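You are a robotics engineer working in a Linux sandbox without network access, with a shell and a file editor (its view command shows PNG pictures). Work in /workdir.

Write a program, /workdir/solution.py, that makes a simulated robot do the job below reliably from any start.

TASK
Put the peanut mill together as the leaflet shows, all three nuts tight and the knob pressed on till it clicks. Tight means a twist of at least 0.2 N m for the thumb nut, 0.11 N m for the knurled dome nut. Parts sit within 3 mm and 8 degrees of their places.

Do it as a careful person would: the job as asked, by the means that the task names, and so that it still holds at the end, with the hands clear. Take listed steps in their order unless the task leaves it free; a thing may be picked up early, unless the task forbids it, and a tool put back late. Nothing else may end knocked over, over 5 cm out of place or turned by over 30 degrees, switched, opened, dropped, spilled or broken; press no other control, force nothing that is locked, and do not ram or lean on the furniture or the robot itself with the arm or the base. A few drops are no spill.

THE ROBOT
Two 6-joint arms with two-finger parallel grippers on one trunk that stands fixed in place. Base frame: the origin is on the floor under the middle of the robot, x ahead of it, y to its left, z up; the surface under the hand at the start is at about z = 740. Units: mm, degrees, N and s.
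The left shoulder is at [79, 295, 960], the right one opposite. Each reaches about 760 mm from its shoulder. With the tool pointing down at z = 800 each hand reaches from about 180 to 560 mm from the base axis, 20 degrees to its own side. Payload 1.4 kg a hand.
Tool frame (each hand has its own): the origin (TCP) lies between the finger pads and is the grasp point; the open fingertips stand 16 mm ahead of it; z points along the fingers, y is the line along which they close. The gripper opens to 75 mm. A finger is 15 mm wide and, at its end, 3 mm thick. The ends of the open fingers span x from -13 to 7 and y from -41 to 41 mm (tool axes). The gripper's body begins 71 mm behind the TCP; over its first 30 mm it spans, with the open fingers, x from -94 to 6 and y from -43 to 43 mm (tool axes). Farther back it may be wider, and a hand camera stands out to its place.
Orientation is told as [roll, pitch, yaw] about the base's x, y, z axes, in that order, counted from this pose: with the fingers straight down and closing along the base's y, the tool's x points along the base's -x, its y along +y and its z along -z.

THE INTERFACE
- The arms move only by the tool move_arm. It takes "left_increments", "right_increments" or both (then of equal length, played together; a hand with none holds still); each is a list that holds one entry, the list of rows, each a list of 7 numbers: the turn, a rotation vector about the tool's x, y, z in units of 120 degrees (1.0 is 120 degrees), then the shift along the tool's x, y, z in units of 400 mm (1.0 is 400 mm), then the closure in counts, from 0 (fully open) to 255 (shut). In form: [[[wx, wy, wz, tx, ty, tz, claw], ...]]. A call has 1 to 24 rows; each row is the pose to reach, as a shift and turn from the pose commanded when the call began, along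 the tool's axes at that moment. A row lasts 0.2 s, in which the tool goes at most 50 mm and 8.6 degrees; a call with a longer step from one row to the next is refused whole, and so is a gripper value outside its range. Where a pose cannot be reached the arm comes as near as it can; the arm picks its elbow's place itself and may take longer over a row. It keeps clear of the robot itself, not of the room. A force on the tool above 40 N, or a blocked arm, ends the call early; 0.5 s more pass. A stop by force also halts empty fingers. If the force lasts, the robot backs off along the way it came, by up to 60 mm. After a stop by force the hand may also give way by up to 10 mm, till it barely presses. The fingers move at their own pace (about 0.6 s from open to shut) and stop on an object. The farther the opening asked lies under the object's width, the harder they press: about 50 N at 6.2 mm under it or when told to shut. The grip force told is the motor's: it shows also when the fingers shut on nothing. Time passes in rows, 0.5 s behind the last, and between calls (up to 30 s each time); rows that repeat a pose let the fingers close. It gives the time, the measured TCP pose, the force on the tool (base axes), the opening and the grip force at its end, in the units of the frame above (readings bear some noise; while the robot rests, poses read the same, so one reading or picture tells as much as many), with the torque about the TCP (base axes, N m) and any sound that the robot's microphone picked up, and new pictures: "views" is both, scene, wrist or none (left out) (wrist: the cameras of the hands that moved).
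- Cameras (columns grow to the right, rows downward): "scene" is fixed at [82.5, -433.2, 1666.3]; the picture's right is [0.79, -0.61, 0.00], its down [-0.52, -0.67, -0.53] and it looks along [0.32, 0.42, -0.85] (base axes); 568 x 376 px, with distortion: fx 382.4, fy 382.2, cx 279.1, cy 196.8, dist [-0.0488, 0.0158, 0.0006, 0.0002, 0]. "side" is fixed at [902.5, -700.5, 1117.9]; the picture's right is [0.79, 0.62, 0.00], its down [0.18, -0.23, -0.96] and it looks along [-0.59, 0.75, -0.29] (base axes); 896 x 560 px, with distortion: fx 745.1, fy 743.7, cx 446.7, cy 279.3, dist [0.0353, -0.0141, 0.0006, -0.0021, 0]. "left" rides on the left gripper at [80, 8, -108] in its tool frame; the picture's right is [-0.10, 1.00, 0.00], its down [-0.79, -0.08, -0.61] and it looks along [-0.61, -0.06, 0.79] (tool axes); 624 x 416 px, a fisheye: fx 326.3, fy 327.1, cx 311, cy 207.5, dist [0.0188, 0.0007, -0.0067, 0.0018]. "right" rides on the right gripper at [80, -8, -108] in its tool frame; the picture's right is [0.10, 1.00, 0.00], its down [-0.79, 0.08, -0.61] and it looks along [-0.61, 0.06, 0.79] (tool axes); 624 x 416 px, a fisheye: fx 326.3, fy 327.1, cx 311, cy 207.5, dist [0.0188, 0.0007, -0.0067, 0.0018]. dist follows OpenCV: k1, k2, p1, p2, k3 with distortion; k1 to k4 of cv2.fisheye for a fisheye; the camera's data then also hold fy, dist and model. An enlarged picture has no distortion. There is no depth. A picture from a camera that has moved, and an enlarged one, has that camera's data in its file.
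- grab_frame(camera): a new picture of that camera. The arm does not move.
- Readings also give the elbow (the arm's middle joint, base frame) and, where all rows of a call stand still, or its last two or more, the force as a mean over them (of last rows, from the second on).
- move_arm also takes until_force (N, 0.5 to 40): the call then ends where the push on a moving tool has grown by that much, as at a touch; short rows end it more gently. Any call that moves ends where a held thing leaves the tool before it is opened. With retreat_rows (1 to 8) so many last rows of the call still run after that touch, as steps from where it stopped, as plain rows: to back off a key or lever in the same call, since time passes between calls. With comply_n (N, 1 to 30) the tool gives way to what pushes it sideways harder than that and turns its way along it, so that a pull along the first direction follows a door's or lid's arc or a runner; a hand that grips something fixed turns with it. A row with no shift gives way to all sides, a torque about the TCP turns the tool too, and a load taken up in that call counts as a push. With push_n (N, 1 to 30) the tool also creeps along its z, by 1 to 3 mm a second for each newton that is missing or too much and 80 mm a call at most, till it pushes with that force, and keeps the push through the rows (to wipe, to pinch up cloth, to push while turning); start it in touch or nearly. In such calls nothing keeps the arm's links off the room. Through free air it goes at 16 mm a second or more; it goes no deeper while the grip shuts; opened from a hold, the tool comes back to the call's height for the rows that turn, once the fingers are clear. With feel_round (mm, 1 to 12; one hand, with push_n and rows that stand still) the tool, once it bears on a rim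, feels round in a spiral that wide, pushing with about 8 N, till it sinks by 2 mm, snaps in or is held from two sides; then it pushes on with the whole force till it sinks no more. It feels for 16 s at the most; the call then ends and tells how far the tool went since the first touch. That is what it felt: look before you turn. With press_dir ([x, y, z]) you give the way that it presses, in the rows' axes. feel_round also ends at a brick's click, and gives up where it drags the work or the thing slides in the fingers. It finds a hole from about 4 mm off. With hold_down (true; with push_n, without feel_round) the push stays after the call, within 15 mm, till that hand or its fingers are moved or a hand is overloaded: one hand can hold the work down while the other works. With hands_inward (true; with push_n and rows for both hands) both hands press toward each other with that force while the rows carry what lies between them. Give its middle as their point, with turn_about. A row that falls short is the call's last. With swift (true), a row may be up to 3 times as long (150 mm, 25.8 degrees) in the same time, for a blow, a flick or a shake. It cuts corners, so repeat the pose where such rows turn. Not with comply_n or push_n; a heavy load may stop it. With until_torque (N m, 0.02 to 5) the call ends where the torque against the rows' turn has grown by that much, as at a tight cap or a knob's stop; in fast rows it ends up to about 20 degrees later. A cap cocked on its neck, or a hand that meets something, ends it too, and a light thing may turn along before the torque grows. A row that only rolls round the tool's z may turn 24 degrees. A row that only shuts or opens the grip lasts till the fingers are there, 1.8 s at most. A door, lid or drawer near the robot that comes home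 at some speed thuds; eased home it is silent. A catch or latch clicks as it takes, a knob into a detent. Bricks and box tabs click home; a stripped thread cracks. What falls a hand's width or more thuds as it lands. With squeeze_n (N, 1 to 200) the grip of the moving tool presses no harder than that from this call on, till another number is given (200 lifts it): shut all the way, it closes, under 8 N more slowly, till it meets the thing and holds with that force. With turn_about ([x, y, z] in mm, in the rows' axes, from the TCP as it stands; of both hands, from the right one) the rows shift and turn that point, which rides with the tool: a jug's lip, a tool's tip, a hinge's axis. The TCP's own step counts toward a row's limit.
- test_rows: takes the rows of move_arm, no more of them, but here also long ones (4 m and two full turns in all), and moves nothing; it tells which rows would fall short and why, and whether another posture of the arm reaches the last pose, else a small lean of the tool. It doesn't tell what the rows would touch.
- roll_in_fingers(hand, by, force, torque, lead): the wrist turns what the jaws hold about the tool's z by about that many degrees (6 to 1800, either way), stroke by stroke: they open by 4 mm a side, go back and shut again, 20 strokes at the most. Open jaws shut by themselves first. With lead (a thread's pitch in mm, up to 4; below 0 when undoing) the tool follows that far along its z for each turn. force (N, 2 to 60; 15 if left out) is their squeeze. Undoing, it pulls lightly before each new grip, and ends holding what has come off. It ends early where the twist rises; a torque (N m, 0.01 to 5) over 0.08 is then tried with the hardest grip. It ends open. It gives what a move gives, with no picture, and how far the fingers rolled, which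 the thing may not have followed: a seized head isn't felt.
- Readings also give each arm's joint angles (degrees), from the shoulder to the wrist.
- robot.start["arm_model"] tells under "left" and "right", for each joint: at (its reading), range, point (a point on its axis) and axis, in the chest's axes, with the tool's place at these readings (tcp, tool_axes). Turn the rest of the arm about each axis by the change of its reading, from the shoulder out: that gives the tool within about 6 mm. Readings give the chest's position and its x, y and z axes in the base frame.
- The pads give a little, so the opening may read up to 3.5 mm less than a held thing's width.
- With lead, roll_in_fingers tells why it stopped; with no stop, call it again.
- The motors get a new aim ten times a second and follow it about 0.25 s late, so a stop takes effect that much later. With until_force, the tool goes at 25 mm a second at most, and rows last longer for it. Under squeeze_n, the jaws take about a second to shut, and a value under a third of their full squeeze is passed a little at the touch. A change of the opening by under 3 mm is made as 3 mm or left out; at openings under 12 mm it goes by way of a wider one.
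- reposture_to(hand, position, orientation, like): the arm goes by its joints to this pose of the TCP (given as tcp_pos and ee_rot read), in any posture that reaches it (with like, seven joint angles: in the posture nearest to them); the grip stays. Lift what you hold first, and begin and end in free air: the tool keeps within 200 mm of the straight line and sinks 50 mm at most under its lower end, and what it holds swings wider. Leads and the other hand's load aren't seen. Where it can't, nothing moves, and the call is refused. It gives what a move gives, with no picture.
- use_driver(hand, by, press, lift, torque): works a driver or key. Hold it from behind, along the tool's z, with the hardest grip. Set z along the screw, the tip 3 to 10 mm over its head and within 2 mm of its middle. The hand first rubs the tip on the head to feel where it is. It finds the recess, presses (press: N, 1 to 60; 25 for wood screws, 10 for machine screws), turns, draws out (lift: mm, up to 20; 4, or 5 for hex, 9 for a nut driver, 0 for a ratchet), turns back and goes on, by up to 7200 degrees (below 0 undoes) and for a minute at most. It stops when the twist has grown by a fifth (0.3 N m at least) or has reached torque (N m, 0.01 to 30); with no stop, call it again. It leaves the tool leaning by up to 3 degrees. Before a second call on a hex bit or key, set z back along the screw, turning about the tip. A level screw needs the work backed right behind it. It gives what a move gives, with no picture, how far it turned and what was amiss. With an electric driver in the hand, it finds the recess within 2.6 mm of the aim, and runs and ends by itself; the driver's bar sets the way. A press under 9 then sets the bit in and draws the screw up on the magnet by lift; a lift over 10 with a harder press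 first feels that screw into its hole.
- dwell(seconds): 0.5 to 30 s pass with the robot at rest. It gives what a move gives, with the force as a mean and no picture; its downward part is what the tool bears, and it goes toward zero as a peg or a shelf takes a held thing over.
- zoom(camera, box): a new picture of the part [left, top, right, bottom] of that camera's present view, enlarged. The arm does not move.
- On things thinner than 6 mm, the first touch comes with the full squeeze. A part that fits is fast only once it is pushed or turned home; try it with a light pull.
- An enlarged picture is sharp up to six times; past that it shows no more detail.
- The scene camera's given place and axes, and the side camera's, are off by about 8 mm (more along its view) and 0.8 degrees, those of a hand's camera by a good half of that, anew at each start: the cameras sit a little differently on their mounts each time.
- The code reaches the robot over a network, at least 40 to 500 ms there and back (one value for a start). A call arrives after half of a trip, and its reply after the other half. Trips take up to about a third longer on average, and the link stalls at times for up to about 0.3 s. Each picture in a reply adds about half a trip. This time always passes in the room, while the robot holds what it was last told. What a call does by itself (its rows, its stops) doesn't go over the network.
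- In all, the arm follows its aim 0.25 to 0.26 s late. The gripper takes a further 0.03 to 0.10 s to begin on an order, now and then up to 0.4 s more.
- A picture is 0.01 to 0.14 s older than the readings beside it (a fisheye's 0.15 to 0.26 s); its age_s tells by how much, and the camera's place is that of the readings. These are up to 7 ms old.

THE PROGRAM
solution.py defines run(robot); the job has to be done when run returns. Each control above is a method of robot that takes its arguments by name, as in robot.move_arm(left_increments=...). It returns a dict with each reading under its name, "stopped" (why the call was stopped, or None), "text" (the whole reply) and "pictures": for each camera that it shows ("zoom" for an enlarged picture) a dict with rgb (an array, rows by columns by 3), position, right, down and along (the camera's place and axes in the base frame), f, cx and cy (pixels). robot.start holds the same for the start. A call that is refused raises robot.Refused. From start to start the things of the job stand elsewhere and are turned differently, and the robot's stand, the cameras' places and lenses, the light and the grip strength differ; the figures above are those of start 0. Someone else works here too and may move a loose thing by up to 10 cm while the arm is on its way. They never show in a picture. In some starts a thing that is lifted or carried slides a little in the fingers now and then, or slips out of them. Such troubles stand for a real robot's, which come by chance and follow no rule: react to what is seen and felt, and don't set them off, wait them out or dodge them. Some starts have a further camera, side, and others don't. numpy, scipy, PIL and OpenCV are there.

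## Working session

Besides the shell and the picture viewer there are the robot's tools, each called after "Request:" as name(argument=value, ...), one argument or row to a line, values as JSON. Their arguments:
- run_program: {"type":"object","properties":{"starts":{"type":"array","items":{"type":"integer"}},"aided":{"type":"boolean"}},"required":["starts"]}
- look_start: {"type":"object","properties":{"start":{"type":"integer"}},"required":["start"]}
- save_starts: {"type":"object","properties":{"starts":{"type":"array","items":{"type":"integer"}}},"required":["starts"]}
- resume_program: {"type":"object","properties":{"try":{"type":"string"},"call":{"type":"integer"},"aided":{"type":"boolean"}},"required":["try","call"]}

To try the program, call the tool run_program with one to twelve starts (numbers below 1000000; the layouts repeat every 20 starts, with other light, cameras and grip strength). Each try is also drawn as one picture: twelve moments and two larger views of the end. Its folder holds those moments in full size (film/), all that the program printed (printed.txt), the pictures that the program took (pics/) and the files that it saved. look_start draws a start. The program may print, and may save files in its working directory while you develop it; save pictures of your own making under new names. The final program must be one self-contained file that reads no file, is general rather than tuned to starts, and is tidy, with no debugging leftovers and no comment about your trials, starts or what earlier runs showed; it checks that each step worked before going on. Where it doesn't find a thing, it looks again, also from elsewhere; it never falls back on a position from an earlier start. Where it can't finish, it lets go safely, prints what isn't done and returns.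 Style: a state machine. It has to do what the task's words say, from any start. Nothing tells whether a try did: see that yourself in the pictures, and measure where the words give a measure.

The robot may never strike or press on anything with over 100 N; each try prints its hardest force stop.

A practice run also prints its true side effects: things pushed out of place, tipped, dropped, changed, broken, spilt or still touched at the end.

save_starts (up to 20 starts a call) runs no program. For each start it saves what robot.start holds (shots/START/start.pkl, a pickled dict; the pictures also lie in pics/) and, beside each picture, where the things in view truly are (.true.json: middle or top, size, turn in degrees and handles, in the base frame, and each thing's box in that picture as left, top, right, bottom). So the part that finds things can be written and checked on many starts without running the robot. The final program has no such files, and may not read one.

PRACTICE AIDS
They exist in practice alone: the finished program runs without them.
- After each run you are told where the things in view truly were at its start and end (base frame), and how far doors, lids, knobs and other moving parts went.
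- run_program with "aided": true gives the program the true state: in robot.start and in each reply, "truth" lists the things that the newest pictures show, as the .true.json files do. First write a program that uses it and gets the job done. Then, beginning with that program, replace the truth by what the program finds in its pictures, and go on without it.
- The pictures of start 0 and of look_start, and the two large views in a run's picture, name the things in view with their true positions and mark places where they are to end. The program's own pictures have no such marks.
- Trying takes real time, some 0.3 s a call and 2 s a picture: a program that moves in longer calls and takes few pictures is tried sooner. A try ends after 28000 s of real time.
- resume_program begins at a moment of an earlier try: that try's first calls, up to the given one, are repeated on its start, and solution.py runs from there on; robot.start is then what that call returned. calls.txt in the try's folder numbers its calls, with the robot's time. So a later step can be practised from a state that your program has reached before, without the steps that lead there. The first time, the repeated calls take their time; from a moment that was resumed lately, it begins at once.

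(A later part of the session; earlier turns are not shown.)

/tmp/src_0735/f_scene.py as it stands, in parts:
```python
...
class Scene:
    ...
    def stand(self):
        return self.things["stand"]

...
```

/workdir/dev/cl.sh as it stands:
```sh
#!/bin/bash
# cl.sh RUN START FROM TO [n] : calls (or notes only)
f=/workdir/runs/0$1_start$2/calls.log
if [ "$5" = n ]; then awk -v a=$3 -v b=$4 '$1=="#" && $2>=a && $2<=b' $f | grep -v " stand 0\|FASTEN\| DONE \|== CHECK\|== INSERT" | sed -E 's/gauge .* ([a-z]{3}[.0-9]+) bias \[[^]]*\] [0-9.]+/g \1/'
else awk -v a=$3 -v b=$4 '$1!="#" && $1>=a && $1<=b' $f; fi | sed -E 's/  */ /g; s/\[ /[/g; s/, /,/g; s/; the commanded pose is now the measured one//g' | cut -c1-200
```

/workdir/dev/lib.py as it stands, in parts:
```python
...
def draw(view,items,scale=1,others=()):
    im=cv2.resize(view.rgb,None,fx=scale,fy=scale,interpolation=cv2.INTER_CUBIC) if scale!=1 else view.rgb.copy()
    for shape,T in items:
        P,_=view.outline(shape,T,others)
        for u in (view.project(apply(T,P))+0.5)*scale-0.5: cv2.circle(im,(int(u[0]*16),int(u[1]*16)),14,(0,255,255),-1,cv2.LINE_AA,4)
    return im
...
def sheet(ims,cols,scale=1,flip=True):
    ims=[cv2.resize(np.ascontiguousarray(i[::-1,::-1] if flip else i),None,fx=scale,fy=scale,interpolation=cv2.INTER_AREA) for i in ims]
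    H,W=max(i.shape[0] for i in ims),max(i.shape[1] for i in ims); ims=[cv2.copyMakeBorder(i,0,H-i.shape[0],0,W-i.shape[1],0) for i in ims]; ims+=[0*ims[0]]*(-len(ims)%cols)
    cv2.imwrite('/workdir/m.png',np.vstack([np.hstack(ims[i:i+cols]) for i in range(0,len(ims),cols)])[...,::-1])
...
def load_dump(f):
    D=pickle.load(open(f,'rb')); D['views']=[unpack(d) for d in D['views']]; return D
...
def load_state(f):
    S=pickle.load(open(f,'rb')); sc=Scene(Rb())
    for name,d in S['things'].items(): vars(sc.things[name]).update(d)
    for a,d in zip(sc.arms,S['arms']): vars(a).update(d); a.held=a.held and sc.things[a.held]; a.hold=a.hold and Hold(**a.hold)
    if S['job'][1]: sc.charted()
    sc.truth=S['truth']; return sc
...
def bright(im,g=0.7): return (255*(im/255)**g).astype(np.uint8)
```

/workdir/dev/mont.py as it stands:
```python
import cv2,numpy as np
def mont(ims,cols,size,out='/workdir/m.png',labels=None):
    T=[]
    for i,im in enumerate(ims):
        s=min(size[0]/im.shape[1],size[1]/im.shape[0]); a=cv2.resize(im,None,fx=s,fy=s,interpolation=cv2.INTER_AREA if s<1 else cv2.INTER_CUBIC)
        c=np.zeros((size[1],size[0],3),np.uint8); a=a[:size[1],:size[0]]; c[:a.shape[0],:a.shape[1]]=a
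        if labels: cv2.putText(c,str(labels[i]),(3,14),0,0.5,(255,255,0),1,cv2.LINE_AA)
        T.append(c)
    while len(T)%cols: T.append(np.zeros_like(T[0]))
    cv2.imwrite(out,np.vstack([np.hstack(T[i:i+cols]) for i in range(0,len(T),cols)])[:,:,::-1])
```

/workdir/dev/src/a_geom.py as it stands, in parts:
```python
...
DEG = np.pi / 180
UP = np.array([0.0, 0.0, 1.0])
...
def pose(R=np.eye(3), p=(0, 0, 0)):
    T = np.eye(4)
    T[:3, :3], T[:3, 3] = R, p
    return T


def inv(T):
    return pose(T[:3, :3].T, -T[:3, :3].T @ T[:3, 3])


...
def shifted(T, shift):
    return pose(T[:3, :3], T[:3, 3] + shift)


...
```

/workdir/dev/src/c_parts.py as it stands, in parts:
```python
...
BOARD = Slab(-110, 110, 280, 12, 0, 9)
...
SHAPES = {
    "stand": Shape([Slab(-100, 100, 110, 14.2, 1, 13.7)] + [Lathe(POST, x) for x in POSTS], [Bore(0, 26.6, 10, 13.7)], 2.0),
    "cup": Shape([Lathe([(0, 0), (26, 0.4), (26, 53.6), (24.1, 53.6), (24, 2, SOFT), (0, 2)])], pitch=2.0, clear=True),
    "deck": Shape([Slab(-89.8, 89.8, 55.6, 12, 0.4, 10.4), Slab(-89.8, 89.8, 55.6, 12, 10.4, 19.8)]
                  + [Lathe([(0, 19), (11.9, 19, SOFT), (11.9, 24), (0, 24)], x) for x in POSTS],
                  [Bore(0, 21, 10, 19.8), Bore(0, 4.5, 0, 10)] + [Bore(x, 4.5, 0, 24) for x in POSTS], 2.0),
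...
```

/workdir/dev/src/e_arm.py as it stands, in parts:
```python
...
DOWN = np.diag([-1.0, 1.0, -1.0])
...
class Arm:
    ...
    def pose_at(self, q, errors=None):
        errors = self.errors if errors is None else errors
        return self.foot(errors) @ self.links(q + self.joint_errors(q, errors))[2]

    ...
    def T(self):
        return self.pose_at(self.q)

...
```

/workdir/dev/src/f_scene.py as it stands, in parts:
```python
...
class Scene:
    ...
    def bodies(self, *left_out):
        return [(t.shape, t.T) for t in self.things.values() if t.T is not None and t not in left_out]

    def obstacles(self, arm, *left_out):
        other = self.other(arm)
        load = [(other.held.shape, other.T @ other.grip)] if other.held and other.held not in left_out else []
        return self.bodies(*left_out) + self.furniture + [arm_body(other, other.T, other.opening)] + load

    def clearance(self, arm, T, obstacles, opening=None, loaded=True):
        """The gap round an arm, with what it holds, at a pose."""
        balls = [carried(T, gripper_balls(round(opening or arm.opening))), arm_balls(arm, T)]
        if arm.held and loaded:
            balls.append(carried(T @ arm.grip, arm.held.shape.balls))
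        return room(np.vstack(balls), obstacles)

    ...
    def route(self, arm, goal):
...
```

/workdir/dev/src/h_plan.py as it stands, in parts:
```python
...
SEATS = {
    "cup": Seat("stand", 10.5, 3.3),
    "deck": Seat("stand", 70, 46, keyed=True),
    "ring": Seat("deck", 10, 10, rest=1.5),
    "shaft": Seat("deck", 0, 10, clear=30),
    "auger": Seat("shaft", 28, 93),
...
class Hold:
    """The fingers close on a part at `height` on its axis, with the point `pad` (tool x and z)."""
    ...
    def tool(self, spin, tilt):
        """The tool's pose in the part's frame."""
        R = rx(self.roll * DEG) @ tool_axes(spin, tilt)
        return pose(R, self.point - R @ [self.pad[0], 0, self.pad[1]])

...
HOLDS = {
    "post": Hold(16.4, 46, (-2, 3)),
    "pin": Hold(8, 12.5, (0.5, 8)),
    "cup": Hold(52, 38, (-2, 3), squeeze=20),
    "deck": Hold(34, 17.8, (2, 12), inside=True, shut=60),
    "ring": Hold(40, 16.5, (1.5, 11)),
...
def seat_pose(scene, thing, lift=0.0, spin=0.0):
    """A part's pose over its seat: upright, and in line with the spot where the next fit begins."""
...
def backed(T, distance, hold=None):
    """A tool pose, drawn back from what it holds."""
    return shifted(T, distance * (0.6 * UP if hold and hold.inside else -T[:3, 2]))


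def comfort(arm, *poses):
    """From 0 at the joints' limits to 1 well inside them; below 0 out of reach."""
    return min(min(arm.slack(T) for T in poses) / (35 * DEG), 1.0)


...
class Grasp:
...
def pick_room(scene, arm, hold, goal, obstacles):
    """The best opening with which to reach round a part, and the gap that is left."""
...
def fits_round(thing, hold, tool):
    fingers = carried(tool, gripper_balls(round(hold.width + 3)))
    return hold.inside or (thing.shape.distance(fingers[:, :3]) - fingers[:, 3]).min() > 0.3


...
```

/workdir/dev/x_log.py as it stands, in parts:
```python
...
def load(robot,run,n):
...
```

```bash
cd /workdir/dev; grep -n "def load_state" -A22 lib.py; cat > t31.py <<'EOF'
from lib import *
job,S=load_state('027_start104',587); sc=job.scene; L,R=sc.arms
def setp(a,p,r,o=None):
    a.read=pose(Rotation.from_euler('xyz',r,degrees=True).as_matrix()@DOWN,p); a.command=a.read.copy(); a.bias=np.eye(4)
setp(L,[401.0,94.7,978.0],[-1.0,-33.2,-86.9]); L.opening=75
g=job.grasp; t=R.held; goal=seat_pose(sc,t,SEATS[t.name].hover+6,g.spin)@g.tool
ob=sc.obstacles(R)
print([round(sc.clearance(R,T,ob),1) for T in (R.T,goal)],[round(sc.clearance(R,T,ob[-1:]),1) for T in (R.T,goal)])
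r=sc.route(R,goal); print(len(r))
for a,b in zip([R.q]+r,r): print([round(sc.clearance(R,R.pose_at(q),sc.bodies())) for q in np.linspace(a,b,14)])
EOF
python3 t31.py
```

```text
49:def load_state(f):
50-    S=pickle.load(open(f,'rb')); sc=Scene(Rb())
51-    for name,d in S['things'].items(): vars(sc.things[name]).update(d)
52-    for a,d in zip(sc.arms,S['arms']): vars(a).update(d); a.held=a.held and sc.things[a.held]; a.hold=a.hold and Hold(**a.hold)
53-    if S['job'][1]: sc.charted()
54-    sc.truth=S['truth']; return sc
55-cv2.setNumThreads(1)
56-def scatter(x,y,lx,ly,S=260):
57-    im=np.full((S,S,3),255,np.uint8)
58-    for k in range(5): im[min(k*S//4,S-1)]=im[:,min(k*S//4,S-1)]=100 if k%2==0 else 210
59-    for a,b in zip(x,y): cv2.circle(im,(int((a/lx+1)*S/2),int((1-b/ly)*S/2)),1,(0,0,200),-1)
60-    return im
61-def pic_file(run,call):
62-    "the picture taken by my call number"
63-    d=f'/workdir/runs/{run}'; C=[int(l.split()[0]) for l in open(d+'/calls.txt') if 'zoom' in l or 'grab' in l]
64-    F=sorted((f for f in os.listdir(d+'/pics') if f.endswith('png') and not f.startswith('000_')),key=lambda f:int(f.split('_')[0]))
65-    return d+'/pics/'+F[C.index(call)-(len(C)-len(F))]
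66-def load_pic(run,call):
67-    import json
68-    f=pic_file(run,call); p=json.load(open(f[:-3]+'json')); p['rgb']=np.ascontiguousarray(cv2.imread(f)[...,::-1]); return p
69-def bright(im,g=0.7): return (255*(im/255)**g).astype(np.uint8)Traceback (most recent call last):
  File "/workdir/dev/t31.py", line 2, in <module>
    job,S=load_state('027_start104',587); sc=job.scene; L,R=sc.arms
          ~~~~~~~~~~^^^^^^^^^^^^^^^^^^^^
TypeError: load_state() takes 1 positional argument but 2 were given
```

```bash
cd /workdir/dev; cat >> lib.py <<'EOF'
def state(run,start,n):
    f=f'/workdir/runs/0{run}_start{start}/state_{n}.pkl'; sc=load_state(f); g=pickle.load(open(f,'rb'))['grasp']
    return sc,g and Grasp(**{**g,'arm':sc.arms[g['arm']=='right'],'hold':Hold(**g['hold'])})
def setp(a,p,r,o=None):
    a.read=pose(Rotation.from_euler('xyz',r,degrees=True).as_matrix()@DOWN,p); a.command=a.read.copy(); a.bias=np.eye(4); a.opening=o or a.opening
EOF
cat > t31.py <<'EOF'
from lib import *
sc,g=state(27,104,587); L,R=sc.arms
setp(L,[401.0,94.7,978.0],[-1.0,-33.2,-86.9],75)
t=R.held; goal=seat_pose(sc,t,SEATS[t.name].hover+6,g.spin)@g.tool
ob=sc.obstacles(R)
print([round(sc.clearance(R,T,ob),1) for T in (R.T,goal)],[round(sc.clearance(R,T,ob[-1:]),1) for T in (R.T,goal)])
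t0=time.time(); r=sc.route(R,goal); print(r and len(r),time.time()-t0)
for a,b in zip([R.q]+r,r): print([round(sc.clearance(R,R.pose_at(q),sc.bodies())) for q in np.linspace(a,b,14)])
EOF
python3 t31.py; echo; ./cl.sh 27 107 315 356 | cut -c1-250;  ./cl.sh 27 107 300 360 n
```

```text
[np.float64(23.1), np.float64(-17.6)] [np.float64(24.3), np.float64(-17.6)]
2 0.63535475730896
[23, 19, -6, -7, -10, -9, -4, 24, 40, 40, 40, 40, 40, 40]
[40, 40, 40, 40, 40, 40, 40, 40, 40, 27, -3, -1, 5, 19]

315 629.7 l lower>step>line 6 [390.0,-31.5,852.1] [-3.1,-36.0,-83.5] F [-0.5,0.6,-2.7] M [0.06,0.01,-0.02] 30.9 0.1 
316 631.8 l lower>step>line 6 [390.2,-31.1,843.5] [-3.0,-36.1,-83.5] F [0.8,0.8,-2.8] M [0.0,0.0,-0.01] 30.9 0.1 
317 633.1 l lower>step>line 2 [390.2,-31.4,840.9] [-3.1,-36.1,-83.4] F [0.7,0.4,-2.3] M [0.01,0.02,0.02] 30.9 0.1 
318 635.2 l insert>release>relax 6 [389.9,-31.1,839.6] [-3.3,-35.9,-83.3] F [2.1,0.4,-0.3] M [0.0,0.05,-0.04] 30.9 0.0 
319 636.5 l insert>release>jaws 2 squeeze_n=200 [390.0,-30.8,840.5] [-3.5,-35.7,-83.1] F [-0.7,0.1,-0.1] M [-0.02,-0.03,-0.01] 21.0 0.1 
320 638.6 l insert>release>line 6 [389.7,-29.1,866.7] [-3.7,-35.5,-82.9] F [0.5,1.0,-1.0] M [-0.01,-0.01,0.05] 21.0 0.1 
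323 645.3 r pick>travel>sweep 11 [324.8,-367.5,972.1] [0.8,-14.7,-3.2] F [-1.2,1.6,-1.1] M [-0.01,-0.01,-0.01] 74.8 0.0 
324 646.9 l pick>pick>jaws 2 squeeze_n=200 [390.4,-29.8,869.5] [-3.8,-35.4,-82.9] F [-0.7,0.9,-0.6] M [-0.01,0.0,0.01] 55.9 0.1 
325 652.7 l pick>travel>sweep 24 [265.8,131.9,946.7] [-9.0,-43.4,41.2] F [0.6,-1.4,2.1] M [-0.02,0.04,0.03] 55.9 0.0 
326 655.2 l pick>travel>sweep 11 [275.0,133.3,863.4] [-23.0,-47.0,58.8] F [0.5,-1.6,0.3] M [-0.04,0.02,-0.02] 55.9 0.0 left hand out of reach,approached as far as the arm can: row 8 (row 8: the arm wo
327 656.3 l travel>sweep>reset hand=left position=[275.0,133.3,863.4] orientation=[-23.0,-47.0,58.8] like=[60.1,2.1,0.0,138.2,38.2,141.1,108.1] [275.2,133.5,863.4] [-23.0,-47.0,58.9] F [-0.1,0.2,-0.5]
328 660.8 l park>travel>sweep 18 [334.0,363.4,976.8] [-2.6,-19.9,1.2] F [-2.8,-2.9,-2.6] M [0.07,-0.02,0.07] 55.9 0.0 
329 663.6 r look_from>travel>sweep 9 [262.4,-186.8,962.6] [2.8,-28.1,43.2] F [1.8,1.0,1.4] M [-0.07,0.03,-0.05] 74.8 0.1 
330 664.9 r glance>snap>come_to_rest seconds=0.5 [262.2,-186.6,962.6] [2.8,-28.0,43.2] F [1.3,0.3,0.7] M [-0.02,0.02,0.04] 74.8 0.1 
332 669.5 r pick>travel>sweep 9 [324.3,-368.3,969.3] [0.7,-14.5,-3.4] F [-1.4,1.1,-0.8] M [0.02,-0.02,0.03] 74.8 0.1 
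333 670.9 l pick>pick>jaws 2 squeeze_n=200 [334.1,363.5,977.0] [-2.5,-19.9,1.2] F [-0.1,-1.2,-2.0] M [0.0,-0.01,0.01] 55.9 0.1 
334 673.6 l pick>travel>sweep 9 [300.1,157.4,816.7] [9.6,-4.4,-30.4] F [2.9,-0.5,0.0] M [-0.07,0.02,-0.06] 55.9 0.0 
335 675.1 r close_look>snap>come_to_rest seconds=0.5 [324.6,-369.0,970.5] [0.6,-14.6,-3.4] F [-1.1,1.3,-1.0] M [0.0,-0.01,-0.02] 74.8 0.0 
337 677.7 l pick>settle>line 5 [303.7,159.6,794.4] [9.9,-4.2,-30.2] F [-1.0,-0.5,1.3] M [0.0,0.04,0.01] 55.9 0.1 
338 678.9 l pick>settle>line 2 [302.3,160.2,791.5] [10.1,-3.2,-29.8] F [-0.1,0.6,-0.3] M [-0.01,0.05,-0.03] 55.9 0.1 
339 681.0 l pick>settle>line 6 [307.4,160.9,770.4] [10.1,-3.7,-29.8] F [-0.1,-0.6,0.5] M [0.02,0.02,-0.04] 55.9 0.1 
340 682.3 l pick>settle>line 2 [305.6,163.3,769.2] [10.1,-3.4,-29.7] F [-0.2,-1.1,0.1] M [0.02,0.01,0.02] 55.9 0.1 
341 683.6 l pick>settle>line 2 [305.3,163.4,769.5] [10.2,-3.3,-30.1] F [0.7,0.3,0.1] M [0.02,0.0,0.01] 55.9 0.1 
342 684.9 l pick>settle>line 2 [306.1,163.1,769.4] [10.1,-3.5,-30.0] F [-0.4,-0.4,-0.7] M [-0.01,-0.03,0.02] 55.9 0.0 
343 686.8 l pick>grip_on>jaws 2 squeeze_n=200.0 [306.2,163.2,770.0] [10.1,-3.5,-30.0] F [0.5,0.9,0.3] M [0.0,-0.01,-0.02] 38.9 56.1 
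344 689.5 l pick>pick>line 9 [306.6,163.3,801.5] [10.1,-3.4,-30.1] F [-0.9,0.1,-1.8] M [0.0,-0.02,0.03] 38.9 56.5 
345 692.2 r look_from>travel>sweep 9 [260.2,-185.6,963.3] [2.5,-27.8,43.6] F [1.3,-0.8,1.3] M [0.0,0.02,-0.05] 74.8 0.0 
346 693.6 r glance>snap>come_to_rest seconds=0.5 [260.3,-185.7,963.3] [2.5,-27.8,43.6] F [0.6,0.1,0.4] M [0.0,0.0,0.04] 74.8 0.0 
349 700.9 l hover>travel>sweep 24 [421.7,226.2,952.5] [8.8,-6.1,-64.7] F [-5.3,2.7,-2.5] M [-0.09,0.0,0.05] 38.6 55.2 
350 704.4 l hover>travel>sweep 13 [388.1,-35.8,876.9] [0.6,12.2,-143.0] F [-1.3,4.2,-1.2] M [-0.01,-0.01,0.0] 38.6 54.6 
351 706.1 l _w>recover>line 2 [389.3,-35.9,877.8] [0.9,12.2,-142.8] F [0.6,-1.0,-1.5] M [0.02,0.01,0.01] 38.6 55.4 
352 708.7 r look_from>travel>sweep 8 [271.8,-255.0,941.5] [8.1,-39.7,55.3] F [2.9,-1.8,1.3] M [0.07,0.01,0.05] 74.8 0.1 
353 710.2 r glance>snap>come_to_rest seconds=0.5 [271.8,-255.7,941.6] [8.1,-39.7,55.1] F [1.0,0.1,-0.3] M [0.0,0.0,-0.01] 74.8 0.0 
355 713.9 r look_from>travel>sweep 10 [336.7,-192.9,860.0] [15.8,-64.6,53.1] F [0.3,-1.6,1.9] M [-0.01,0.04,-0.02] 74.8 0.1 
# 300 step aim 51.9 at [0.3 0.1 49.9] trim [1.6 -1.9 -1.8] [0. -0.4 -0.2]
# 302 g dec.90 rel [1.83 -1.12 49.95] lean [-0.12 0.2 ] yaw 0.3 [395,-37,873] yaw 80 tilt 1 z [861,886]
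# 303 step aim 50.4 at [0.8 -0. 49.7] trim [1.2 -2.2 -1.8] [0. -0.4 -0.2]
# 304 step aim 48.9 at [-0.6 -0.7 48.4] trim [1.2 -1.6 -1.8] [0. -0.4 -0.2]
# 305 step aim 48.4 at [-0.1 -0.2 48.3] trim [1.2 -1.6 -1.8] [0. -0.4 -0.2]
# 306 step aim 45.9 at [-0.4 -0.5 46.7] trim [1.2 -1.6 -1.8] [0. -0.4 -0.2]
# 307 step aim 43.4 at [-0.3 -1. 46.1] trim [1.2 -1.6 -1.8] [0. -0.4 -0.2]
# 311 feel aim 36.9 at [-1.5 2.4 37.8] trim [-0.7 -0. -1.8] [0. -0. 0.1]
# 311 feel True 37.8
# 312 step aim 34.4 at [-0. 1.9 35.1] trim [-0.7 -0. -1.8] [0. -0. 0.1]
# 313 step aim 26.4 at [-0.4 2. 27.4] trim [-0.7 -0. -1.8] [0. -0. 0.1]
# 314 step aim 18.4 at [-0.3 2.4 19.6] trim [-0.7 -0. -1.8] [0. -0. 0.1]
# 315 step aim 10.4 at [-1.1 1.4 11.4] trim [-0.7 -0. -1.8] [0. -0. 0.1]
# 316 step aim 2.4 at [-0.8 1.9 2.9] trim [-0.7 -0. -1.8] [0. -0. 0.1]
# 317 step aim -0.5 at [-0.9 1.6 0.3] trim [-0.7 -0. -1.8] [0. -0. 0.1]
# 322 g cup.92
# 322 seated deck True 0.85 [0.09 0.17 -1.61] [0.6 0.09] [393,-36,822] yaw 80 tilt 0 z [810,834]
# 322 == PICK ring t 639 cpu 93
# 322 plan ring left score 7.4 open 56 tilt 35 q [-51. 20. 151. -5. -50. -93.] rest 1.5 
# 326 TEXT None ["left hand out of reach,approached as far as the arm can: row 8 (row 8: the arm would meet the robot's body; short by 25.0 mm and 0.0 degrees)"]
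# 327 TROUBLE the left arm stopped: out of reach
# 327 == RECOVER ring t 656 cpu 94
# 331 == PICK ring t 665 cpu 94
# 331 plan ring left score 4.6 open 56 tilt 15 q [-35. 27. 124. 26. -10. -4.] rest 1.5 
# 336 close ring 0.99 [321.21 171.1 756.76] [312,165,757] yaw -126 tilt 23 z [736,777]
# 343 grip ring 38.9
# 350 TROUBLE no free way for the right arm
# 350 == RECOVER ring t 704 cpu 97
# 358 g dec.86 rel [0.83 -3.06 34.08] lean [-0.03 0.95] yaw -14.6 [394,-38,864] yaw 118 tilt 3 z [853,875]
```

```bash
cd /workdir/dev; grep -h "right nut\|measure nut" ../runs/024_start80/notes.log ../runs/027_start100/notes.log | grep -v gauge | cut -c1-170; cat > t31.py <<'EOF'
from lib import *
sc,g=state(27,100,807); L,R=sc.arms
t=sc.things['right nut']; print(t.T.round(2)[:3], sc.stand.T[:3,3], sc.boards[1].T[:3].round(2))
hold=HOLDS['nut']; ob=sc.bodies(t)+sc.furniture
for arm,tilt,spin in product(sc.arms,range(-180,181,10),range(0,360,15)):
    goal=t.T@hold.tool(spin*DEG,tilt*DEG)
    if goal[2,2]<-0.5 and comfort(arm,goal,backed(goal,45,hold),shifted(goal,30*UP))>0:
        fr=fits_round(t,hold,inv(t.T)@goal); pr=max(pick_room(sc,arm,hold,shifted(goal,r*UP),ob)[0] for r in (0,2,3.5))
        pn=max(pick_room(sc,arm,hold,shifted(goal,r*UP),sc.bodies(t,*sc.mill)+sc.furniture)[0] for r in (0,2,3.5))
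        if pn>0: print(arm.name,tilt,spin,fr,round(pr,1),round(pn,1),goal[:3,2].round(2),goal[:3,1].round(2))
EOF
python3 t31.py | head -50
```

```text
# 90 measure nut 0.98 [418. 328. 757.] lean 0 yaw 14 | [431, 325, 756] yaw -33 tilt 0 z [749, 764]
# 174 measure nut 0.93 [ 322. -162.  752.] lean 48 yaw -179 | [334, -163, 752] yaw 99 tilt 48 z [736, 767]
# 958 == PICK right nut t 1795 cpu 189
# 958 plan right nut right score 8.5 open 37 tilt 40 q [ 39.  33. 117.  31.   6. -53.] rest 8 
# 962 close right nut 0.99 [ 321.52 -164.53  751.46] [334, -163, 752] yaw 99 tilt 47 z [736, 767]
# 969 grip right nut 25.5
# 970 == INSERT right nut t 1816 cpu 192
# 996 == CHECK right nut t 1847 cpu 194
# 998 seated right nut True 0.95 [-0.45  0.36  7.91] [0.54 0.12] [417, -85, 855] yaw 17 tilt 0 z [848, 863]
# 998 == FASTEN right nut t 1847 cpu 195
# 1107 seated right nut True 0.96 [-0.48  0.05  0.24] [0.58 0.22] [417, -85, 848] yaw -7 tilt 0 z [840, 855]
# 1107 DONE right nut [417, -85, 848] yaw -7 tilt 0 z [840, 855]
# 90 measure nut 0.97 [419. 328. 757.] lean 0 yaw 0 | [431, 325, 756] yaw -33 tilt 0 z [749, 764]
# 197 measure nut 0.85 [ 755. -504.  751.] lean 57 yaw -7 | [334, -163, 752] yaw 99 tilt 48 z [736, 767]
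# 807 == PICK right nut t 1440 cpu 256
# 807 TROUBLE no hand can take the right nut
# 807 == RECOVER right nut t 1440 cpu 257
# 812 == PICK right nut t 1452 cpu 257
# 812 TROUBLE no hand can take the right nut
# 812 == RECOVER right nut t 1452 cpu 257
# 816 == PICK right nut t 1458 cpu 258
# 816 TROUBLE no hand can take the right nut
# 816 == RECOVER right nut t 1458 cpu 258
# 820 == PICK right nut t 1465 cpu 258
# 820 TROUBLE no hand can take the right nut
[[   0.99    0.06   -0.11  755.52]
 [  -0.12    0.54   -0.83 -497.36]
 [   0.01    0.84    0.55  748.71]] [413.71  -9.33 740.  ] [[   0.03    1.      0.    424.33]
 [  -1.      0.03    0.   -280.48]
 [   0.     -0.      1.    740.  ]]
```

```bash
cd /workdir/dev; grep -h "measure\|TROUBLE" ../runs/027_start100/notes.log | cut -c1-130 | sed -n '8,40p'; ls ../runs/027_start100/*survey*; sed -n 1,48p lib.py
```

```text
# 149 measure hopper 0.93 [ 546. -314.  774.] lean 0 yaw 66 | [557, -314, 774] yaw 66 tilt 0 z [749, 800]
# 155 measure spacer 0.84 [ 675. -224.  771.] lean 89 yaw -116 | [331, -261, 760] yaw -88 tilt 0 z [758, 763]
# 161 measure lid 0.69 [ 673. -207.  762.] lean 11 yaw -1 | [439, -218, 761] yaw -88 tilt 0 z [749, 773]
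# 167 measure lid 0.71 [ 800. -236.  761.] lean 145 yaw -97 | [439, -218, 761] yaw -88 tilt 0 z [749, 773]
# 173 measure lid 0.68 [ 852. -239.  779.] lean 13 yaw 62 | [439, -218, 761] yaw -88 tilt 0 z [749, 773]
# 179 measure knob 0.82 [ 746. -507.  771.] lean 81 yaw 5 | [408, -290, 768] yaw -97 tilt 0 z [749, 786]
# 185 measure knob 0.82 [ 636. -540.  767.] lean 179 yaw 5 | [408, -290, 768] yaw -97 tilt 0 z [749, 786]
# 191 measure knob 0.84 [ 779. -502.  747.] lean 81 yaw -108 | [408, -290, 768] yaw -97 tilt 0 z [749, 786]
# 197 measure nut 0.85 [ 755. -504.  751.] lean 57 yaw -7 | [334, -163, 752] yaw 99 tilt 48 z [736, 767]
# 203 measure crank 0.77 [ 686. -541.  750.] lean 78 yaw -27 | [384, -399, 752] yaw -2 tilt 76 z [735, 768]
# 209 measure crank 0.66 [ 555. -523.  751.] lean 71 yaw -88 | [384, -399, 752] yaw -2 tilt 76 z [735, 768]
# 215 measure crank 0.81 [ 667. -183.  746.] lean 34 yaw 86 | [384, -399, 752] yaw -2 tilt 76 z [735, 768]
# 221 measure crank 0.67 [ 750. -551.  752.] lean 93 yaw -162 | [384, -399, 752] yaw -2 tilt 76 z [735, 768]
# 227 measure dome 0.83 [ 706. -518.  774.] lean 62 yaw 41 | [432, -338, 758] yaw 89 tilt 0 z [749, 767]
# 233 measure dome 0.83 [ 584. -495.  754.] lean 27 yaw -107 | [432, -338, 758] yaw 89 tilt 0 z [749, 767]
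# 239 measure dome 0.92 [ 484. -618.  755.] lean 83 yaw 2 | [432, -338, 758] yaw 89 tilt 0 z [749, 767]
# 239 TROUBLE not found: lid, crank
# 271 measure lid 0.95 [ 428. -219.  760.] lean 0 yaw 0 | [439, -218, 761] yaw -88 tilt 0 z [749, 773]
# 278 measure crank 0.74 [ 237. -515.  749.] lean 101 yaw 91 | [384, -399, 752] yaw -2 tilt 76 z [735, 768]
# 284 measure crank 0.81 [ 374. -401.  749.] lean 82 yaw -2 | [384, -399, 752] yaw -2 tilt 76 z [735, 768]
# 290 measure crank 0.81 [ 245. -321.  749.] lean 73 yaw 91 | [384, -399, 752] yaw -2 tilt 76 z [735, 768]
# 296 measure crank 0.74 [ 216. -574.  765.] lean 91 yaw 102 | [384, -399, 752] yaw -2 tilt 76 z [735, 768]
# 302 measure crank 0.84 [ 400. -614.  770.] lean 91 yaw -175 | [384, -399, 752] yaw -2 tilt 76 z [735, 768]
# 788 TEXT stopped in row 4 (left hand): the torque grew by the amount asked; the commanded pose is now the measured one ['stopped
# 792 TEXT stopped in row 15 (left hand): the torque grew by the amount asked; the commanded pose is now the measured one ['stoppe
# 796 TEXT stopped in row 6 (left hand): the torque grew by the amount asked; the commanded pose is now the measured one ['stopped
# 807 TROUBLE no hand can take the right nut
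# 812 TROUBLE no hand can take the right nut
# 816 TROUBLE no hand can take the right nut
# 820 TROUBLE no hand can take the right nut
../runs/027_start100/0078_survey_left.pkl
../runs/027_start100/0143_survey_right.pkl
../runs/027_start100/0265_survey_right.pkl
import glob,sys,pickle,time,os
sys.path.insert(0,'/workdir/dev')
for _f in sorted(glob.glob('/workdir/dev/src/*.py')): exec(compile(open(_f).read(),_f,'exec'))
from mont import mont
import kin
np.set_printoptions(precision=2,suppress=True,linewidth=190)
NAMES={'mill stand':'stand','catch cup':'cup','mill deck':'deck','burr ring':'ring','burr shaft':'shaft','feed auger':'auger','seal ring':'seal','mill hopper':'hopper','hopper lid':'lid','crank spacer':'spacer','mill crank':'crank','thumb nut':'nut','knurled dome nut':'dome','crank knob':'knob','burr board':'left board','crank board':'right board'}
def true_things(truth):
    out=[]
    for t in truth:
        n=NAMES.get(t['name'])
        if n in SHAPES and t['tilt']==0:
            R=rz(t['yaw']*DEG); c=np.array(t['centre'])-R@SHAPES[n].middle; c[2]=t['foot_top_z'][0]
            out.append((n,pose(R,c)))
    return out
def draw(view,items,scale=1,others=()):
    im=cv2.resize(view.rgb,None,fx=scale,fy=scale,interpolation=cv2.INTER_CUBIC) if scale!=1 else view.rgb.copy()
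    for shape,T in items:
        P,_=view.outline(shape,T,others)
        for u in (view.project(apply(T,P))+0.5)*scale-0.5: cv2.circle(im,(int(u[0]*16),int(u[1]*16)),14,(0,255,255),-1,cv2.LINE_AA,4)
    return im
def true_views(run):
    L=pickle.load(open(f'/workdir/runs/{run}/log.pkl','rb')); C=pickle.load(open(f'/workdir/runs/{run}/cams2.pkl','rb'))[1]; out=[]
    for l in L:
        if l['kind']=='pic' and l['cam'] in('left','right'):
            c=min(C,key=lambda c:norm(c['C'][:3,3]-l['position']))
            if norm(c['C'][:3,3]-l['position'])<3: v=View(l,Frame(c['Ct'])); v.tag=l['tag']; v.h=l['cam']; out.append(v)
    return out,list({(t['name'],tuple(t['centre'])):t for l in L for t in (l.get('truth') or [])}.values())
def load_survey(n):
    D=pickle.load(open(f'/workdir/runs/018_start{n}/survey.pkl','rb'))
    def un(d):
        v=View(d['pic'],Frame(d['T']),d['mount']); v.hands=[(gripper_shape(75),v.frame),(gripper_shape(75),Frame(d['other']))]; return v
    for k in list(D):
        if k in('left','right'): D[k]=[un(d) for d in D[k]]
        elif k[0]=='first': D[k]=un(D[k])
    return D
SURVEYS=[20,22,23,25,27,28,29,30,32,33,38,39]
def sheet(ims,cols,scale=1,flip=True):
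    ims=[cv2.resize(np.ascontiguousarray(i[::-1,::-1] if flip else i),None,fx=scale,fy=scale,interpolation=cv2.INTER_AREA) for i in ims]
    H,W=max(i.shape[0] for i in ims),max(i.shape[1] for i in ims); ims=[cv2.copyMakeBorder(i,0,H-i.shape[0],0,W-i.shape[1],0) for i in ims]; ims+=[0*ims[0]]*(-len(ims)%cols)
    cv2.imwrite('/workdir/m.png',np.vstack([np.hstack(ims[i:i+cols]) for i in range(0,len(ims),cols)])[...,::-1])
def unpack(d):
    p=dict(d['pic']); p['rgb']=cv2.imdecode(p['rgb'],1); v=View(p,Frame(d['T']),d['mount']); v.hands=[(gripper_shape(o),v.frame if i==0 else Frame(T)) for i,(o,T) in enumerate(d['hands'])]
    return mask_hands(v) if d['masked'] else v
def load_dump(f):
    D=pickle.load(open(f,'rb')); D['views']=[unpack(d) for d in D['views']]; return D
class Rb:
    def __init__(s,n=0): s.start=pickle.load(open(f'/workdir/shots/{n%20}/start.pkl','rb'))
```

```bash
cd /workdir/dev; cat > t31.py <<'EOF'
from lib import *
d='/workdir/runs/027_start100/'
D=load_dump(d+'0143_survey_right.pkl'); print(D['things']['right board'][:3].round(2))
ims=[bright(draw(v,[(BOARD,D['things']['right board'])])) for v in D['views'][:3]]
for f in '0155_measure_spacer','0191_measure_knob','0197_measure_nut','0239_measure_dome','0284_measure_crank','0302_measure_crank':
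    D=load_dump(d+f+'.pkl'); v=D['views'][0]; ims.append(cv2.resize(bright(draw(v,[(SHAPES[D['kind']],D['result'][1])])),(416,416)))
sheet(ims,3,0.8)
EOF
python3 t31.py
```

```text
[[   0.17    0.99   -0.    673.15]
 [  -0.99    0.17    0.   -382.16]
 [   0.      0.      1.    740.  ]]Traceback (most recent call last):
  File "/workdir/dev/t31.py", line 4, in <module>
    ims=[bright(draw(v,[(BOARD,D['things']['right board'])])) for v in D['views'][:3]]
                ~~~~^^^^^^^^^^^^^^^^^^^^^^^^^^^^^^^^^^^^^^^^
  File "/workdir/dev/lib.py", line 19, in draw
    P,_=view.outline(shape,T,others)
        ~~~~~~~~~~~~^^^^^^^^^^^^^^^^
  File "/workdir/dev/src/d_vision.py", line 74, in outline
    points, tangents = shape.outline(apply(inv(T), eye))
                       ^^^^^^^^^^^^^
AttributeError: 'Slab' object has no attribute 'outline'
```

```bash
cd /workdir/dev; sed -i "s/(BOARD,/(SHAPES['right board'],/" t31.py; python3 t31.py; cat src/d_vision.py
```

```text
[[   0.17    0.99   -0.    673.15]
 [  -0.99    0.17    0.   -382.16]
 [   0.      0.      1.    740.  ]]
# ----------------------------------------------------------------------------
# Pictures, and fitting outlines to them.
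# ----------------------------------------------------------------------------


class Frame:
    """A pose that a fit may change against its parent, to within about `turn` and `shift` (base axes) of `home`."""

    def __init__(self, T, turn=0.0, shift=0.0, parent=None, pivot=None, home=None):
        self.T, self.parent = rigid(T), parent
        self.pivot = T[:3, 3].copy() if pivot is None else np.array(pivot, float)
        self.sigma = np.maximum(np.r_[np.broadcast_to(turn, 3), np.broadcast_to(shift, 3)], 1e-6)
        home = T if home is None else home
        self.moved = np.r_[rotvec(T[:3, :3] @ home[:3, :3].T), (T - home)[:3, 3]]

    def chain(self):
        return [self] + (self.parent.chain() if self.parent else [])


def lens_pixels(lens, rays):
    """Pixels of rays that are given in the camera's axes."""
    x, y, z = rays[..., 0], rays[..., 1], rays[..., 2]
    if lens.get("model") == "fisheye":
        r = np.hypot(x, y) + 1e-9
        t = np.arctan2(r, z)
        gain = t * np.polyval([*lens["dist"][::-1], 1], t * t) / r
    else:
        gain = 1 / np.maximum(z, 1e-3)
    return np.stack([lens["f"] * x * gain + lens["cx"], lens.get("fy", lens["f"]) * y * gain + lens["cy"]], -1)


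class View:
    """A picture whose camera sits at `mount` on a frame."""

    def __init__(self, picture, frame, mount=np.eye(4)):
        self.picture, self.frame, self.mount = picture, frame, mount
        self.f, self.rgb = picture["f"], picture["rgb"]
        self.size = np.array(self.rgb.shape[1::-1])
        self.image = cv2.GaussianBlur(np.log(self.rgb.astype(np.float32) + 24), (0, 0), 0.8)
        self.levels = {0: self.image, 1: self.image}
        self.hands = []
        self.blind = np.zeros(self.rgb.shape[:2], np.uint8)

    @property
    def T(self):
        return self.frame.T @ self.mount

    def pixels(self, rays):
        return lens_pixels(self.picture, rays)

    def project(self, points):
        return self.pixels(apply(inv(self.T), points))

    def shows(self, pixels):
        inside = np.all((pixels > 2) & (pixels < self.size - 3), axis=-1)
        at = np.clip(pixels, 0, self.size - 1).astype(int)
        return inside & (self.blind[at[..., 1], at[..., 0]] == 0)

    def sample(self, pixels, image=None):
        pixels = np.clip(pixels, -9, 9999).astype(np.float32)
        return cv2.remap(self.image if image is None else image, pixels, None, cv2.INTER_LINEAR,
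                         borderMode=cv2.BORDER_REPLICATE)

    def blurred(self, pixels):
        """The image, smoothed for samples that lie so many pixels apart."""
        level = int(round(2 * np.log2(max(pixels, 1))))
        if level not in self.levels:
            self.levels[level] = cv2.GaussianBlur(self.image, (0, 0), 0.42 * 2 ** (level / 2))
        return self.levels[level]

    def outline(self, shape, T, others=()):
        """The edges of a shape that this picture shows, past other (shape, pose) pairs."""
        eye = self.T[:3, 3]
        points, tangents = shape.outline(apply(inv(T), eye))
        world = apply(T, points)
        seen = self.shows(self.project(world))
        screens = [(other, place, -0.15) for other, place in others if place is not T]
        for other, place, margin in screens + [(hand, frame.T, 0.8) for hand, frame in self.hands]:
            if seen.any():
                back = inv(place)
                seen[seen] = ~other.hides(apply(back, world[seen]), apply(back, eye), margin)
        return points[seen], tangents[seen]


def edge_field(image, floor):
    """Per pixel, the doubled angle of the colour gradient as a vector that saturates at length 1."""
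    gx = cv2.Sobel(image, cv2.CV_32F, 1, 0, scale=1 / 8)
    gy = cv2.Sobel(image, cv2.CV_32F, 0, 1, scale=1 / 8)
    ones = np.ones((1, 3), np.float32)
    xx, yy, xy = (cv2.transform(a, ones) for a in (gx * gx, gy * gy, gx * gy))
    power = xx + yy
    scale = 1 / (power + 0.5 * cv2.blur(power, (5, 5)) + floor ** 2)
    return cv2.merge([(xx - yy) * scale, 2 * xy * scale]) * 1.25


def doubled_normals(along):
    along = unit(along)
    return np.stack([along[..., 1] ** 2 - along[..., 0] ** 2, -2 * along[..., 0] * along[..., 1]], -1)


class Patch:
    """The edges in a picture round a point, as a camera would see them that looks at it, or straight down."""

    def __init__(self, view, centre, radius, grain, down=False):
        C = view.T
        self.eye = C[:3, 3]
        self.axes = turn_onto(C[:3, 2], -UP if down else centre - self.eye) @ C[:3, :3]
        aside, depth = np.split((centre - self.eye) @ self.axes, [2])
        half = int(radius / grain) + 2
        self.f, self.corner = depth[0] / grain, aside / grain - half
        u, v = np.meshgrid(*(self.corner[:, None] + np.arange(2 * half + 1)))
        pixels = view.pixels(np.stack([u, v, 0 * u + self.f], -1) @ (self.axes.T @ C[:3, :3]))
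        image = view.sample(pixels, view.blurred(view.f * grain / norm(centre - self.eye)))
        self.field = cv2.GaussianBlur(edge_field(image, 0.016) * view.shows(pixels)[..., None], (0, 0), 0.6)

    def flat(self, points):
        P = (points - self.eye) @ self.axes
        return P[:, :2] / P[:, 2:] * self.f - self.corner

    def scores(self, points, tangents, shifts):
        """How well edges (base frame) match at each of the shifts, summed over their points."""
        if len(points) < 5:
            return np.zeros(len(shifts))
        at = self.flat(points)
        low = np.floor(at.min(0))
        cells = np.round(at - low).astype(int)
        template = np.zeros((*(cells.max(0)[::-1] + 1), 2), np.float32)
        if max(template.shape) > len(self.field):
            return np.zeros(len(shifts))
        np.add.at(template, (cells[:, 1], cells[:, 0]), doubled_normals(self.flat(points + 0.1 * tangents) - at))
        table = cv2.matchTemplate(self.field, template, cv2.TM_CCORR)
        middle = points.mean(0, keepdims=True)
        corners = low + self.flat(middle + shifts) - self.flat(middle)
        return ndimage.map_coordinates(table, corners.T[::-1], order=1)


def shift_grid(reach, step):
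    """All shifts within a reach along x, y and z."""
    axes = [np.arange(-int(r / s), int(r / s) + 1) * s for r, s, _ in np.broadcast(reach, step, UP)]
    return np.stack(np.meshgrid(*axes), -1).reshape(-1, 3)


def search(views, shape, poses, reach, grain, others=(), down=False):
    """Slides each pose of a shape to where the pictures match it best. Returns (score, pose), best first."""
    middles = np.array([apply(T, shape.middle) for T in poses])
    radius = shape.radius + 1.3 * np.max(reach) + norm(middles - middles.mean(0), axis=1).max()
    patches = [Patch(view, middles.mean(0), 1.15 * radius, grain, down) for view in views]
    shifts = shift_grid(reach, grain * np.array([0.8, 0.8, 1.4 if down else 0.8]))
    results, traced = [], None
    for T in poses:
        if traced is None or gap(T, traced)[1] > 12 * DEG:
            traced, outlines = T, [view.outline(shape, T, others) for view in views]
        scores = sum(patch.scores(apply(T, points), tangents @ T[:3, :3].T, shifts)
                     for patch, (points, tangents) in zip(patches, outlines))
        count = sum(len(points) for points, _ in outlines) + 10
        results.append((scores.max() / count, shifted(T, shifts[scores.argmax()])))
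    return best_first(results)


class Match:
    """The colour steps that one picture shows across the edges of one shape, within `reach` mm."""

    def __init__(self, view, frame, points, tangents, reach, weight=1.0):
        self.view, self.frame, self.points, self.weight = view, frame, points, weight
        M = inv(view.T) @ frame.T
        X = apply(M, points)
        self.depth = float(norm(X, axis=1).mean())
        rays = unit(X)
        self.normals = unit(np.cross(rays, tangents @ M[:3, :3].T))
        along = np.cross(self.normals, rays)
        self.pixel = self.depth / view.f
        step = max(0.7 * self.pixel, reach / 20)
        n = max(int(reach / step), 5) + 2
        lines = rays[:, None] + self.normals[:, None] * (np.arange(-n, n + 1) * step / self.depth)[:, None]
        spread = max(self.pixel, 0.3) / self.depth
        pixels = [view.pixels(lines + k * spread * along[:, None]) for k in (-1, 0, 1)]
        profile = sum(view.sample(p) for p in pixels) / 3
        slope = norm(profile[:, 2:] - profile[:, :-2], axis=2) * view.shows(pixels[1][:, 1:-1])
        left, mid, right = slope[:, :-2], slope[:, 1:-1], slope[:, 2:]
        peaks = np.where((mid > left) & (mid >= right) & (left > 0) & (right > 0), mid, 0)
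        fine = 0.5 * (right - left) / np.maximum(2 * mid - left - right, 1e-6)
        order = np.argsort(-peaks, axis=1)[:, :5]
        peaks = np.take_along_axis(peaks, order, 1)
        self.found = (order - (n - 2) + np.clip(np.take_along_axis(fine, order, 1), -1, 1)) * step
        self.strength = peaks ** 3 / (peaks ** 3 + 0.035 ** 3 + (0.25 * peaks[:, :1]) ** 3)

    def residuals(self, sigma):
        """Per edge point: place, direction of the miss, miss in mm, and the trust in it."""
        C = self.view.T
        world = apply(self.frame.T, self.points)
        normals = self.normals @ C[:3, :3].T
        reach = norm(world - C[:3, 3], axis=1)
        miss = self.found - (np.sum((world - C[:3, 3]) * normals, 1) * self.depth / reach)[:, None]
        like = self.strength * np.exp(-0.5 * (miss / max(sigma, 0.7 * self.pixel)) ** 2)
        total = like.sum(1)
        mean = (like ** 2 * miss).sum(1) / ((like ** 2).sum(1) + 1e-12)
        return world, normals * (self.depth / reach)[:, None], mean, total / (total + 0.15)

    def score(self, sigma=0.3):
        return float(self.residuals(sigma)[3].mean())


def information(matches, pivot):
    """How firmly the matches fix a turn about the pivot and a shift."""
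    total = np.zeros((6, 6))
    for m in matches:
        world, normals, _, trust = m.residuals(0.3)
        J = np.c_[np.cross(world - pivot, normals), normals]
        total += J.T @ (J * trust[:, None]) / (0.35 + m.pixel ** 2)
    return total


def adjust(matches, sigmas):
    """Moves all frames that the matches hang on till the edges agree, ever more strictly."""
    frames = list({id(f): f for m in matches for f in m.frame.chain() + m.view.frame.chain()}.values())
    column = {id(f): slice(6 * i, 6 * i + 6) for i, f in enumerate(frames)}
    scale = np.concatenate([f.sigma for f in frames])
    for sigma in sigmas:
        H, g = np.eye(len(scale)), -np.concatenate([f.moved for f in frames]) / scale
        for m in matches:
            world, normals, miss, trust = m.residuals(sigma)
            J = np.zeros((len(world), len(scale)))
            for sign, chain in ((1, m.frame.chain()), (-1, m.view.frame.chain())):
                for f in chain:
                    J[:, column[id(f)]] += sign * np.c_[np.cross(world - f.pivot, normals), normals]
            J *= scale
            w = m.weight * trust / (0.5 ** 2 + m.pixel ** 2 + sigma ** 2)
            H += J.T @ (J * w[:, None])
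            g += J.T @ (w * miss)
        step = np.linalg.solve(H, g) * scale
        motion = {id(f): shifted(about(f.pivot, rot(step[column[id(f)]][:3])), step[column[id(f)]][3:]) for f in frames}
        for f in frames:
            f.moved += step[column[id(f)]]
            for link in f.chain():
                f.T, f.pivot = motion[id(link)] @ f.T, apply(motion[id(link)], f.pivot)
```

View /workdir/m.png

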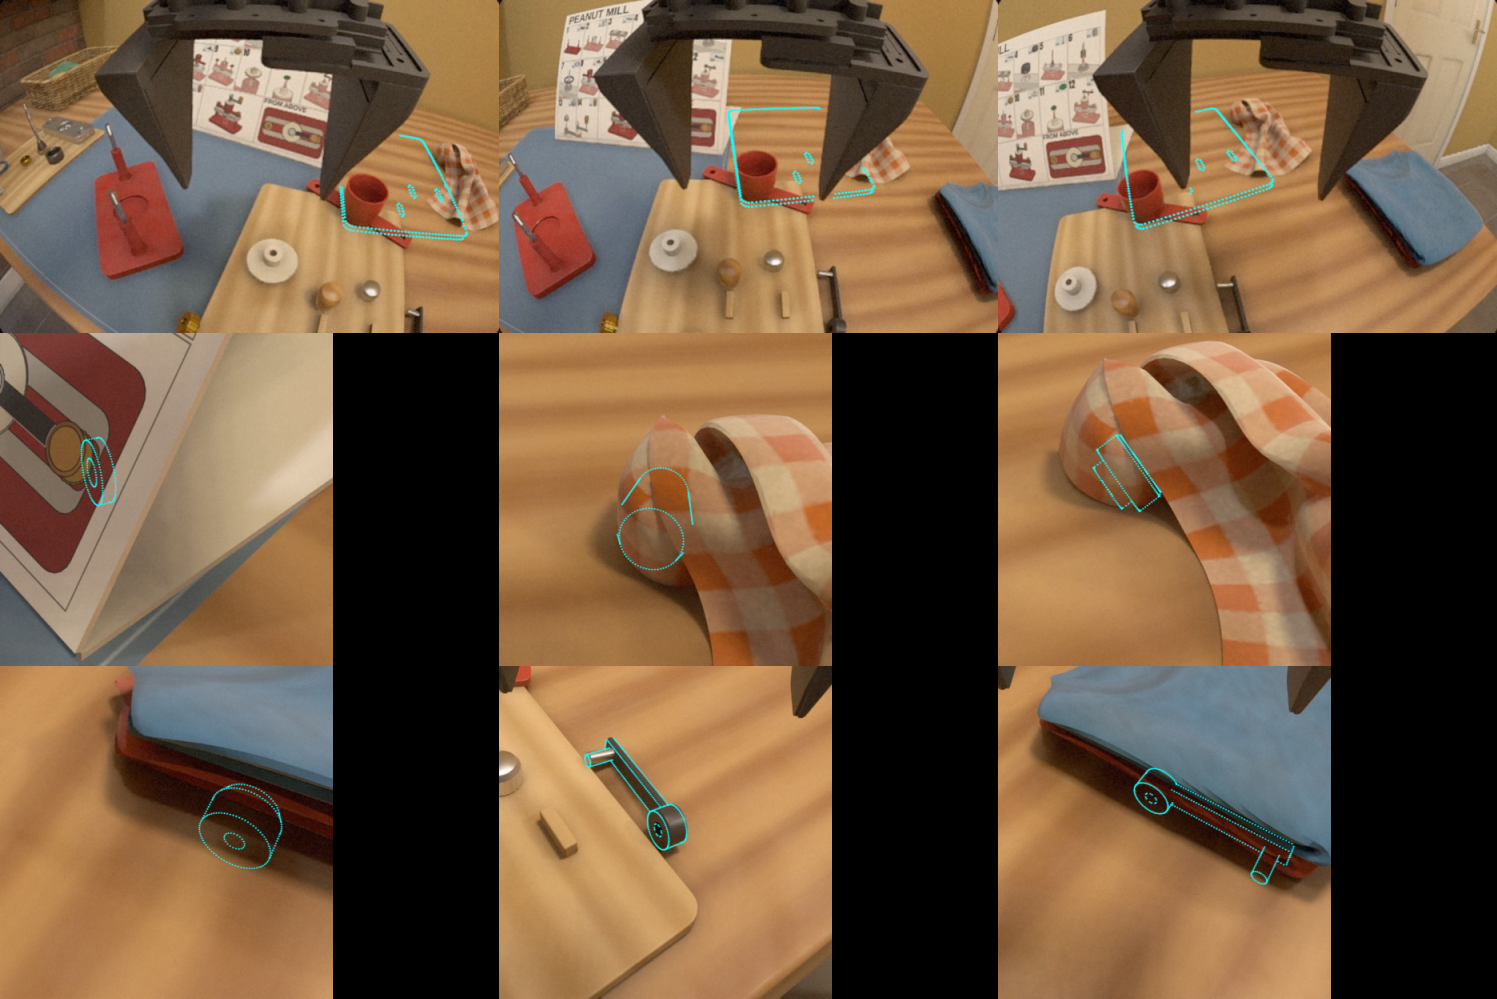

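```bash
cd /workdir/dev; sed -n 1,150p src/b_shapes.py | grep -n "def \|^class \|self\.[a-z_, .]* = " | cut -c1-170; ls ../runs/02[2-9]_start*/*measure*.pkl | wc -l
```

```text
6:def circle_edge(centre, radius, pitch):
11:def line_edge(a, b, pitch):
17:def join_edges(edges):
21:def extruded(flat, z, z0, z1):
26:class Lathe:
31:    def __init__(self, profile, x=0.0):
32:        self.x = x
33:        self.rz = np.array([p[:2] for p in profile], float)
34:        self.sharp = [p for p in profile if len(p) == 2 and p[0] > 0]
35:        self.low = np.array([-self.PAD, self.rz[:, 1].min() - self.PAD])
36:        self.high = self.rz.max(0) + self.PAD
41:        self.table = (outside - np.maximum(inside - 1, 0)) * self.CELL
43:    def distance(self, P):
50:    def creases(self, pitch):
53:    def silhouettes(self, eye, pitch):
66:class Slab:
69:    def __init__(self, x0, x1, width, corner, z0, z1, y=0.0):
70:        self.centre, self.corner, self.z = np.array([(x0 + x1) / 2, y]), corner, (z0, z1)
71:        self.half = np.array([(x1 - x0) / 2, width / 2]) - corner
73:    def flat_distance(self, P):
78:    def distance(self, P):
81:    def creases(self, pitch):
95:    def silhouettes(self, eye, pitch):
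99:class Bore:
102:    def __init__(self, x, radius, z0, z1, hexagon=False):
103:        self.x, self.radius, self.z, self.hexagon = x, radius, (z0, z1), hexagon
105:    def distance(self, P):
108:    def creases(self, pitch):
115:class Coil:
118:    def __init__(self, radius, bead, lead, z0, z1):
119:        self.radius, self.bead, self.lead, self.z = radius, bead, lead, (z0, z1)
122:        self.spine = np.c_[radius * np.cos(a), radius * np.sin(a), z]
123:        self.tangents = unit(np.gradient(self.spine, axis=0))
125:    def distance(self, P):
130:    def creases(self, pitch):
133:    def silhouettes(self, eye, pitch):
138:class Hull:
141:    def __init__(self, corners):
142:        self.corners = np.array(corners, float)
143:        self.planes = np.unique(ConvexHull(self.corners).equations.round(5), axis=0)
145:    def distance(self, P):
148:    def creases(self, pitch):
681
```

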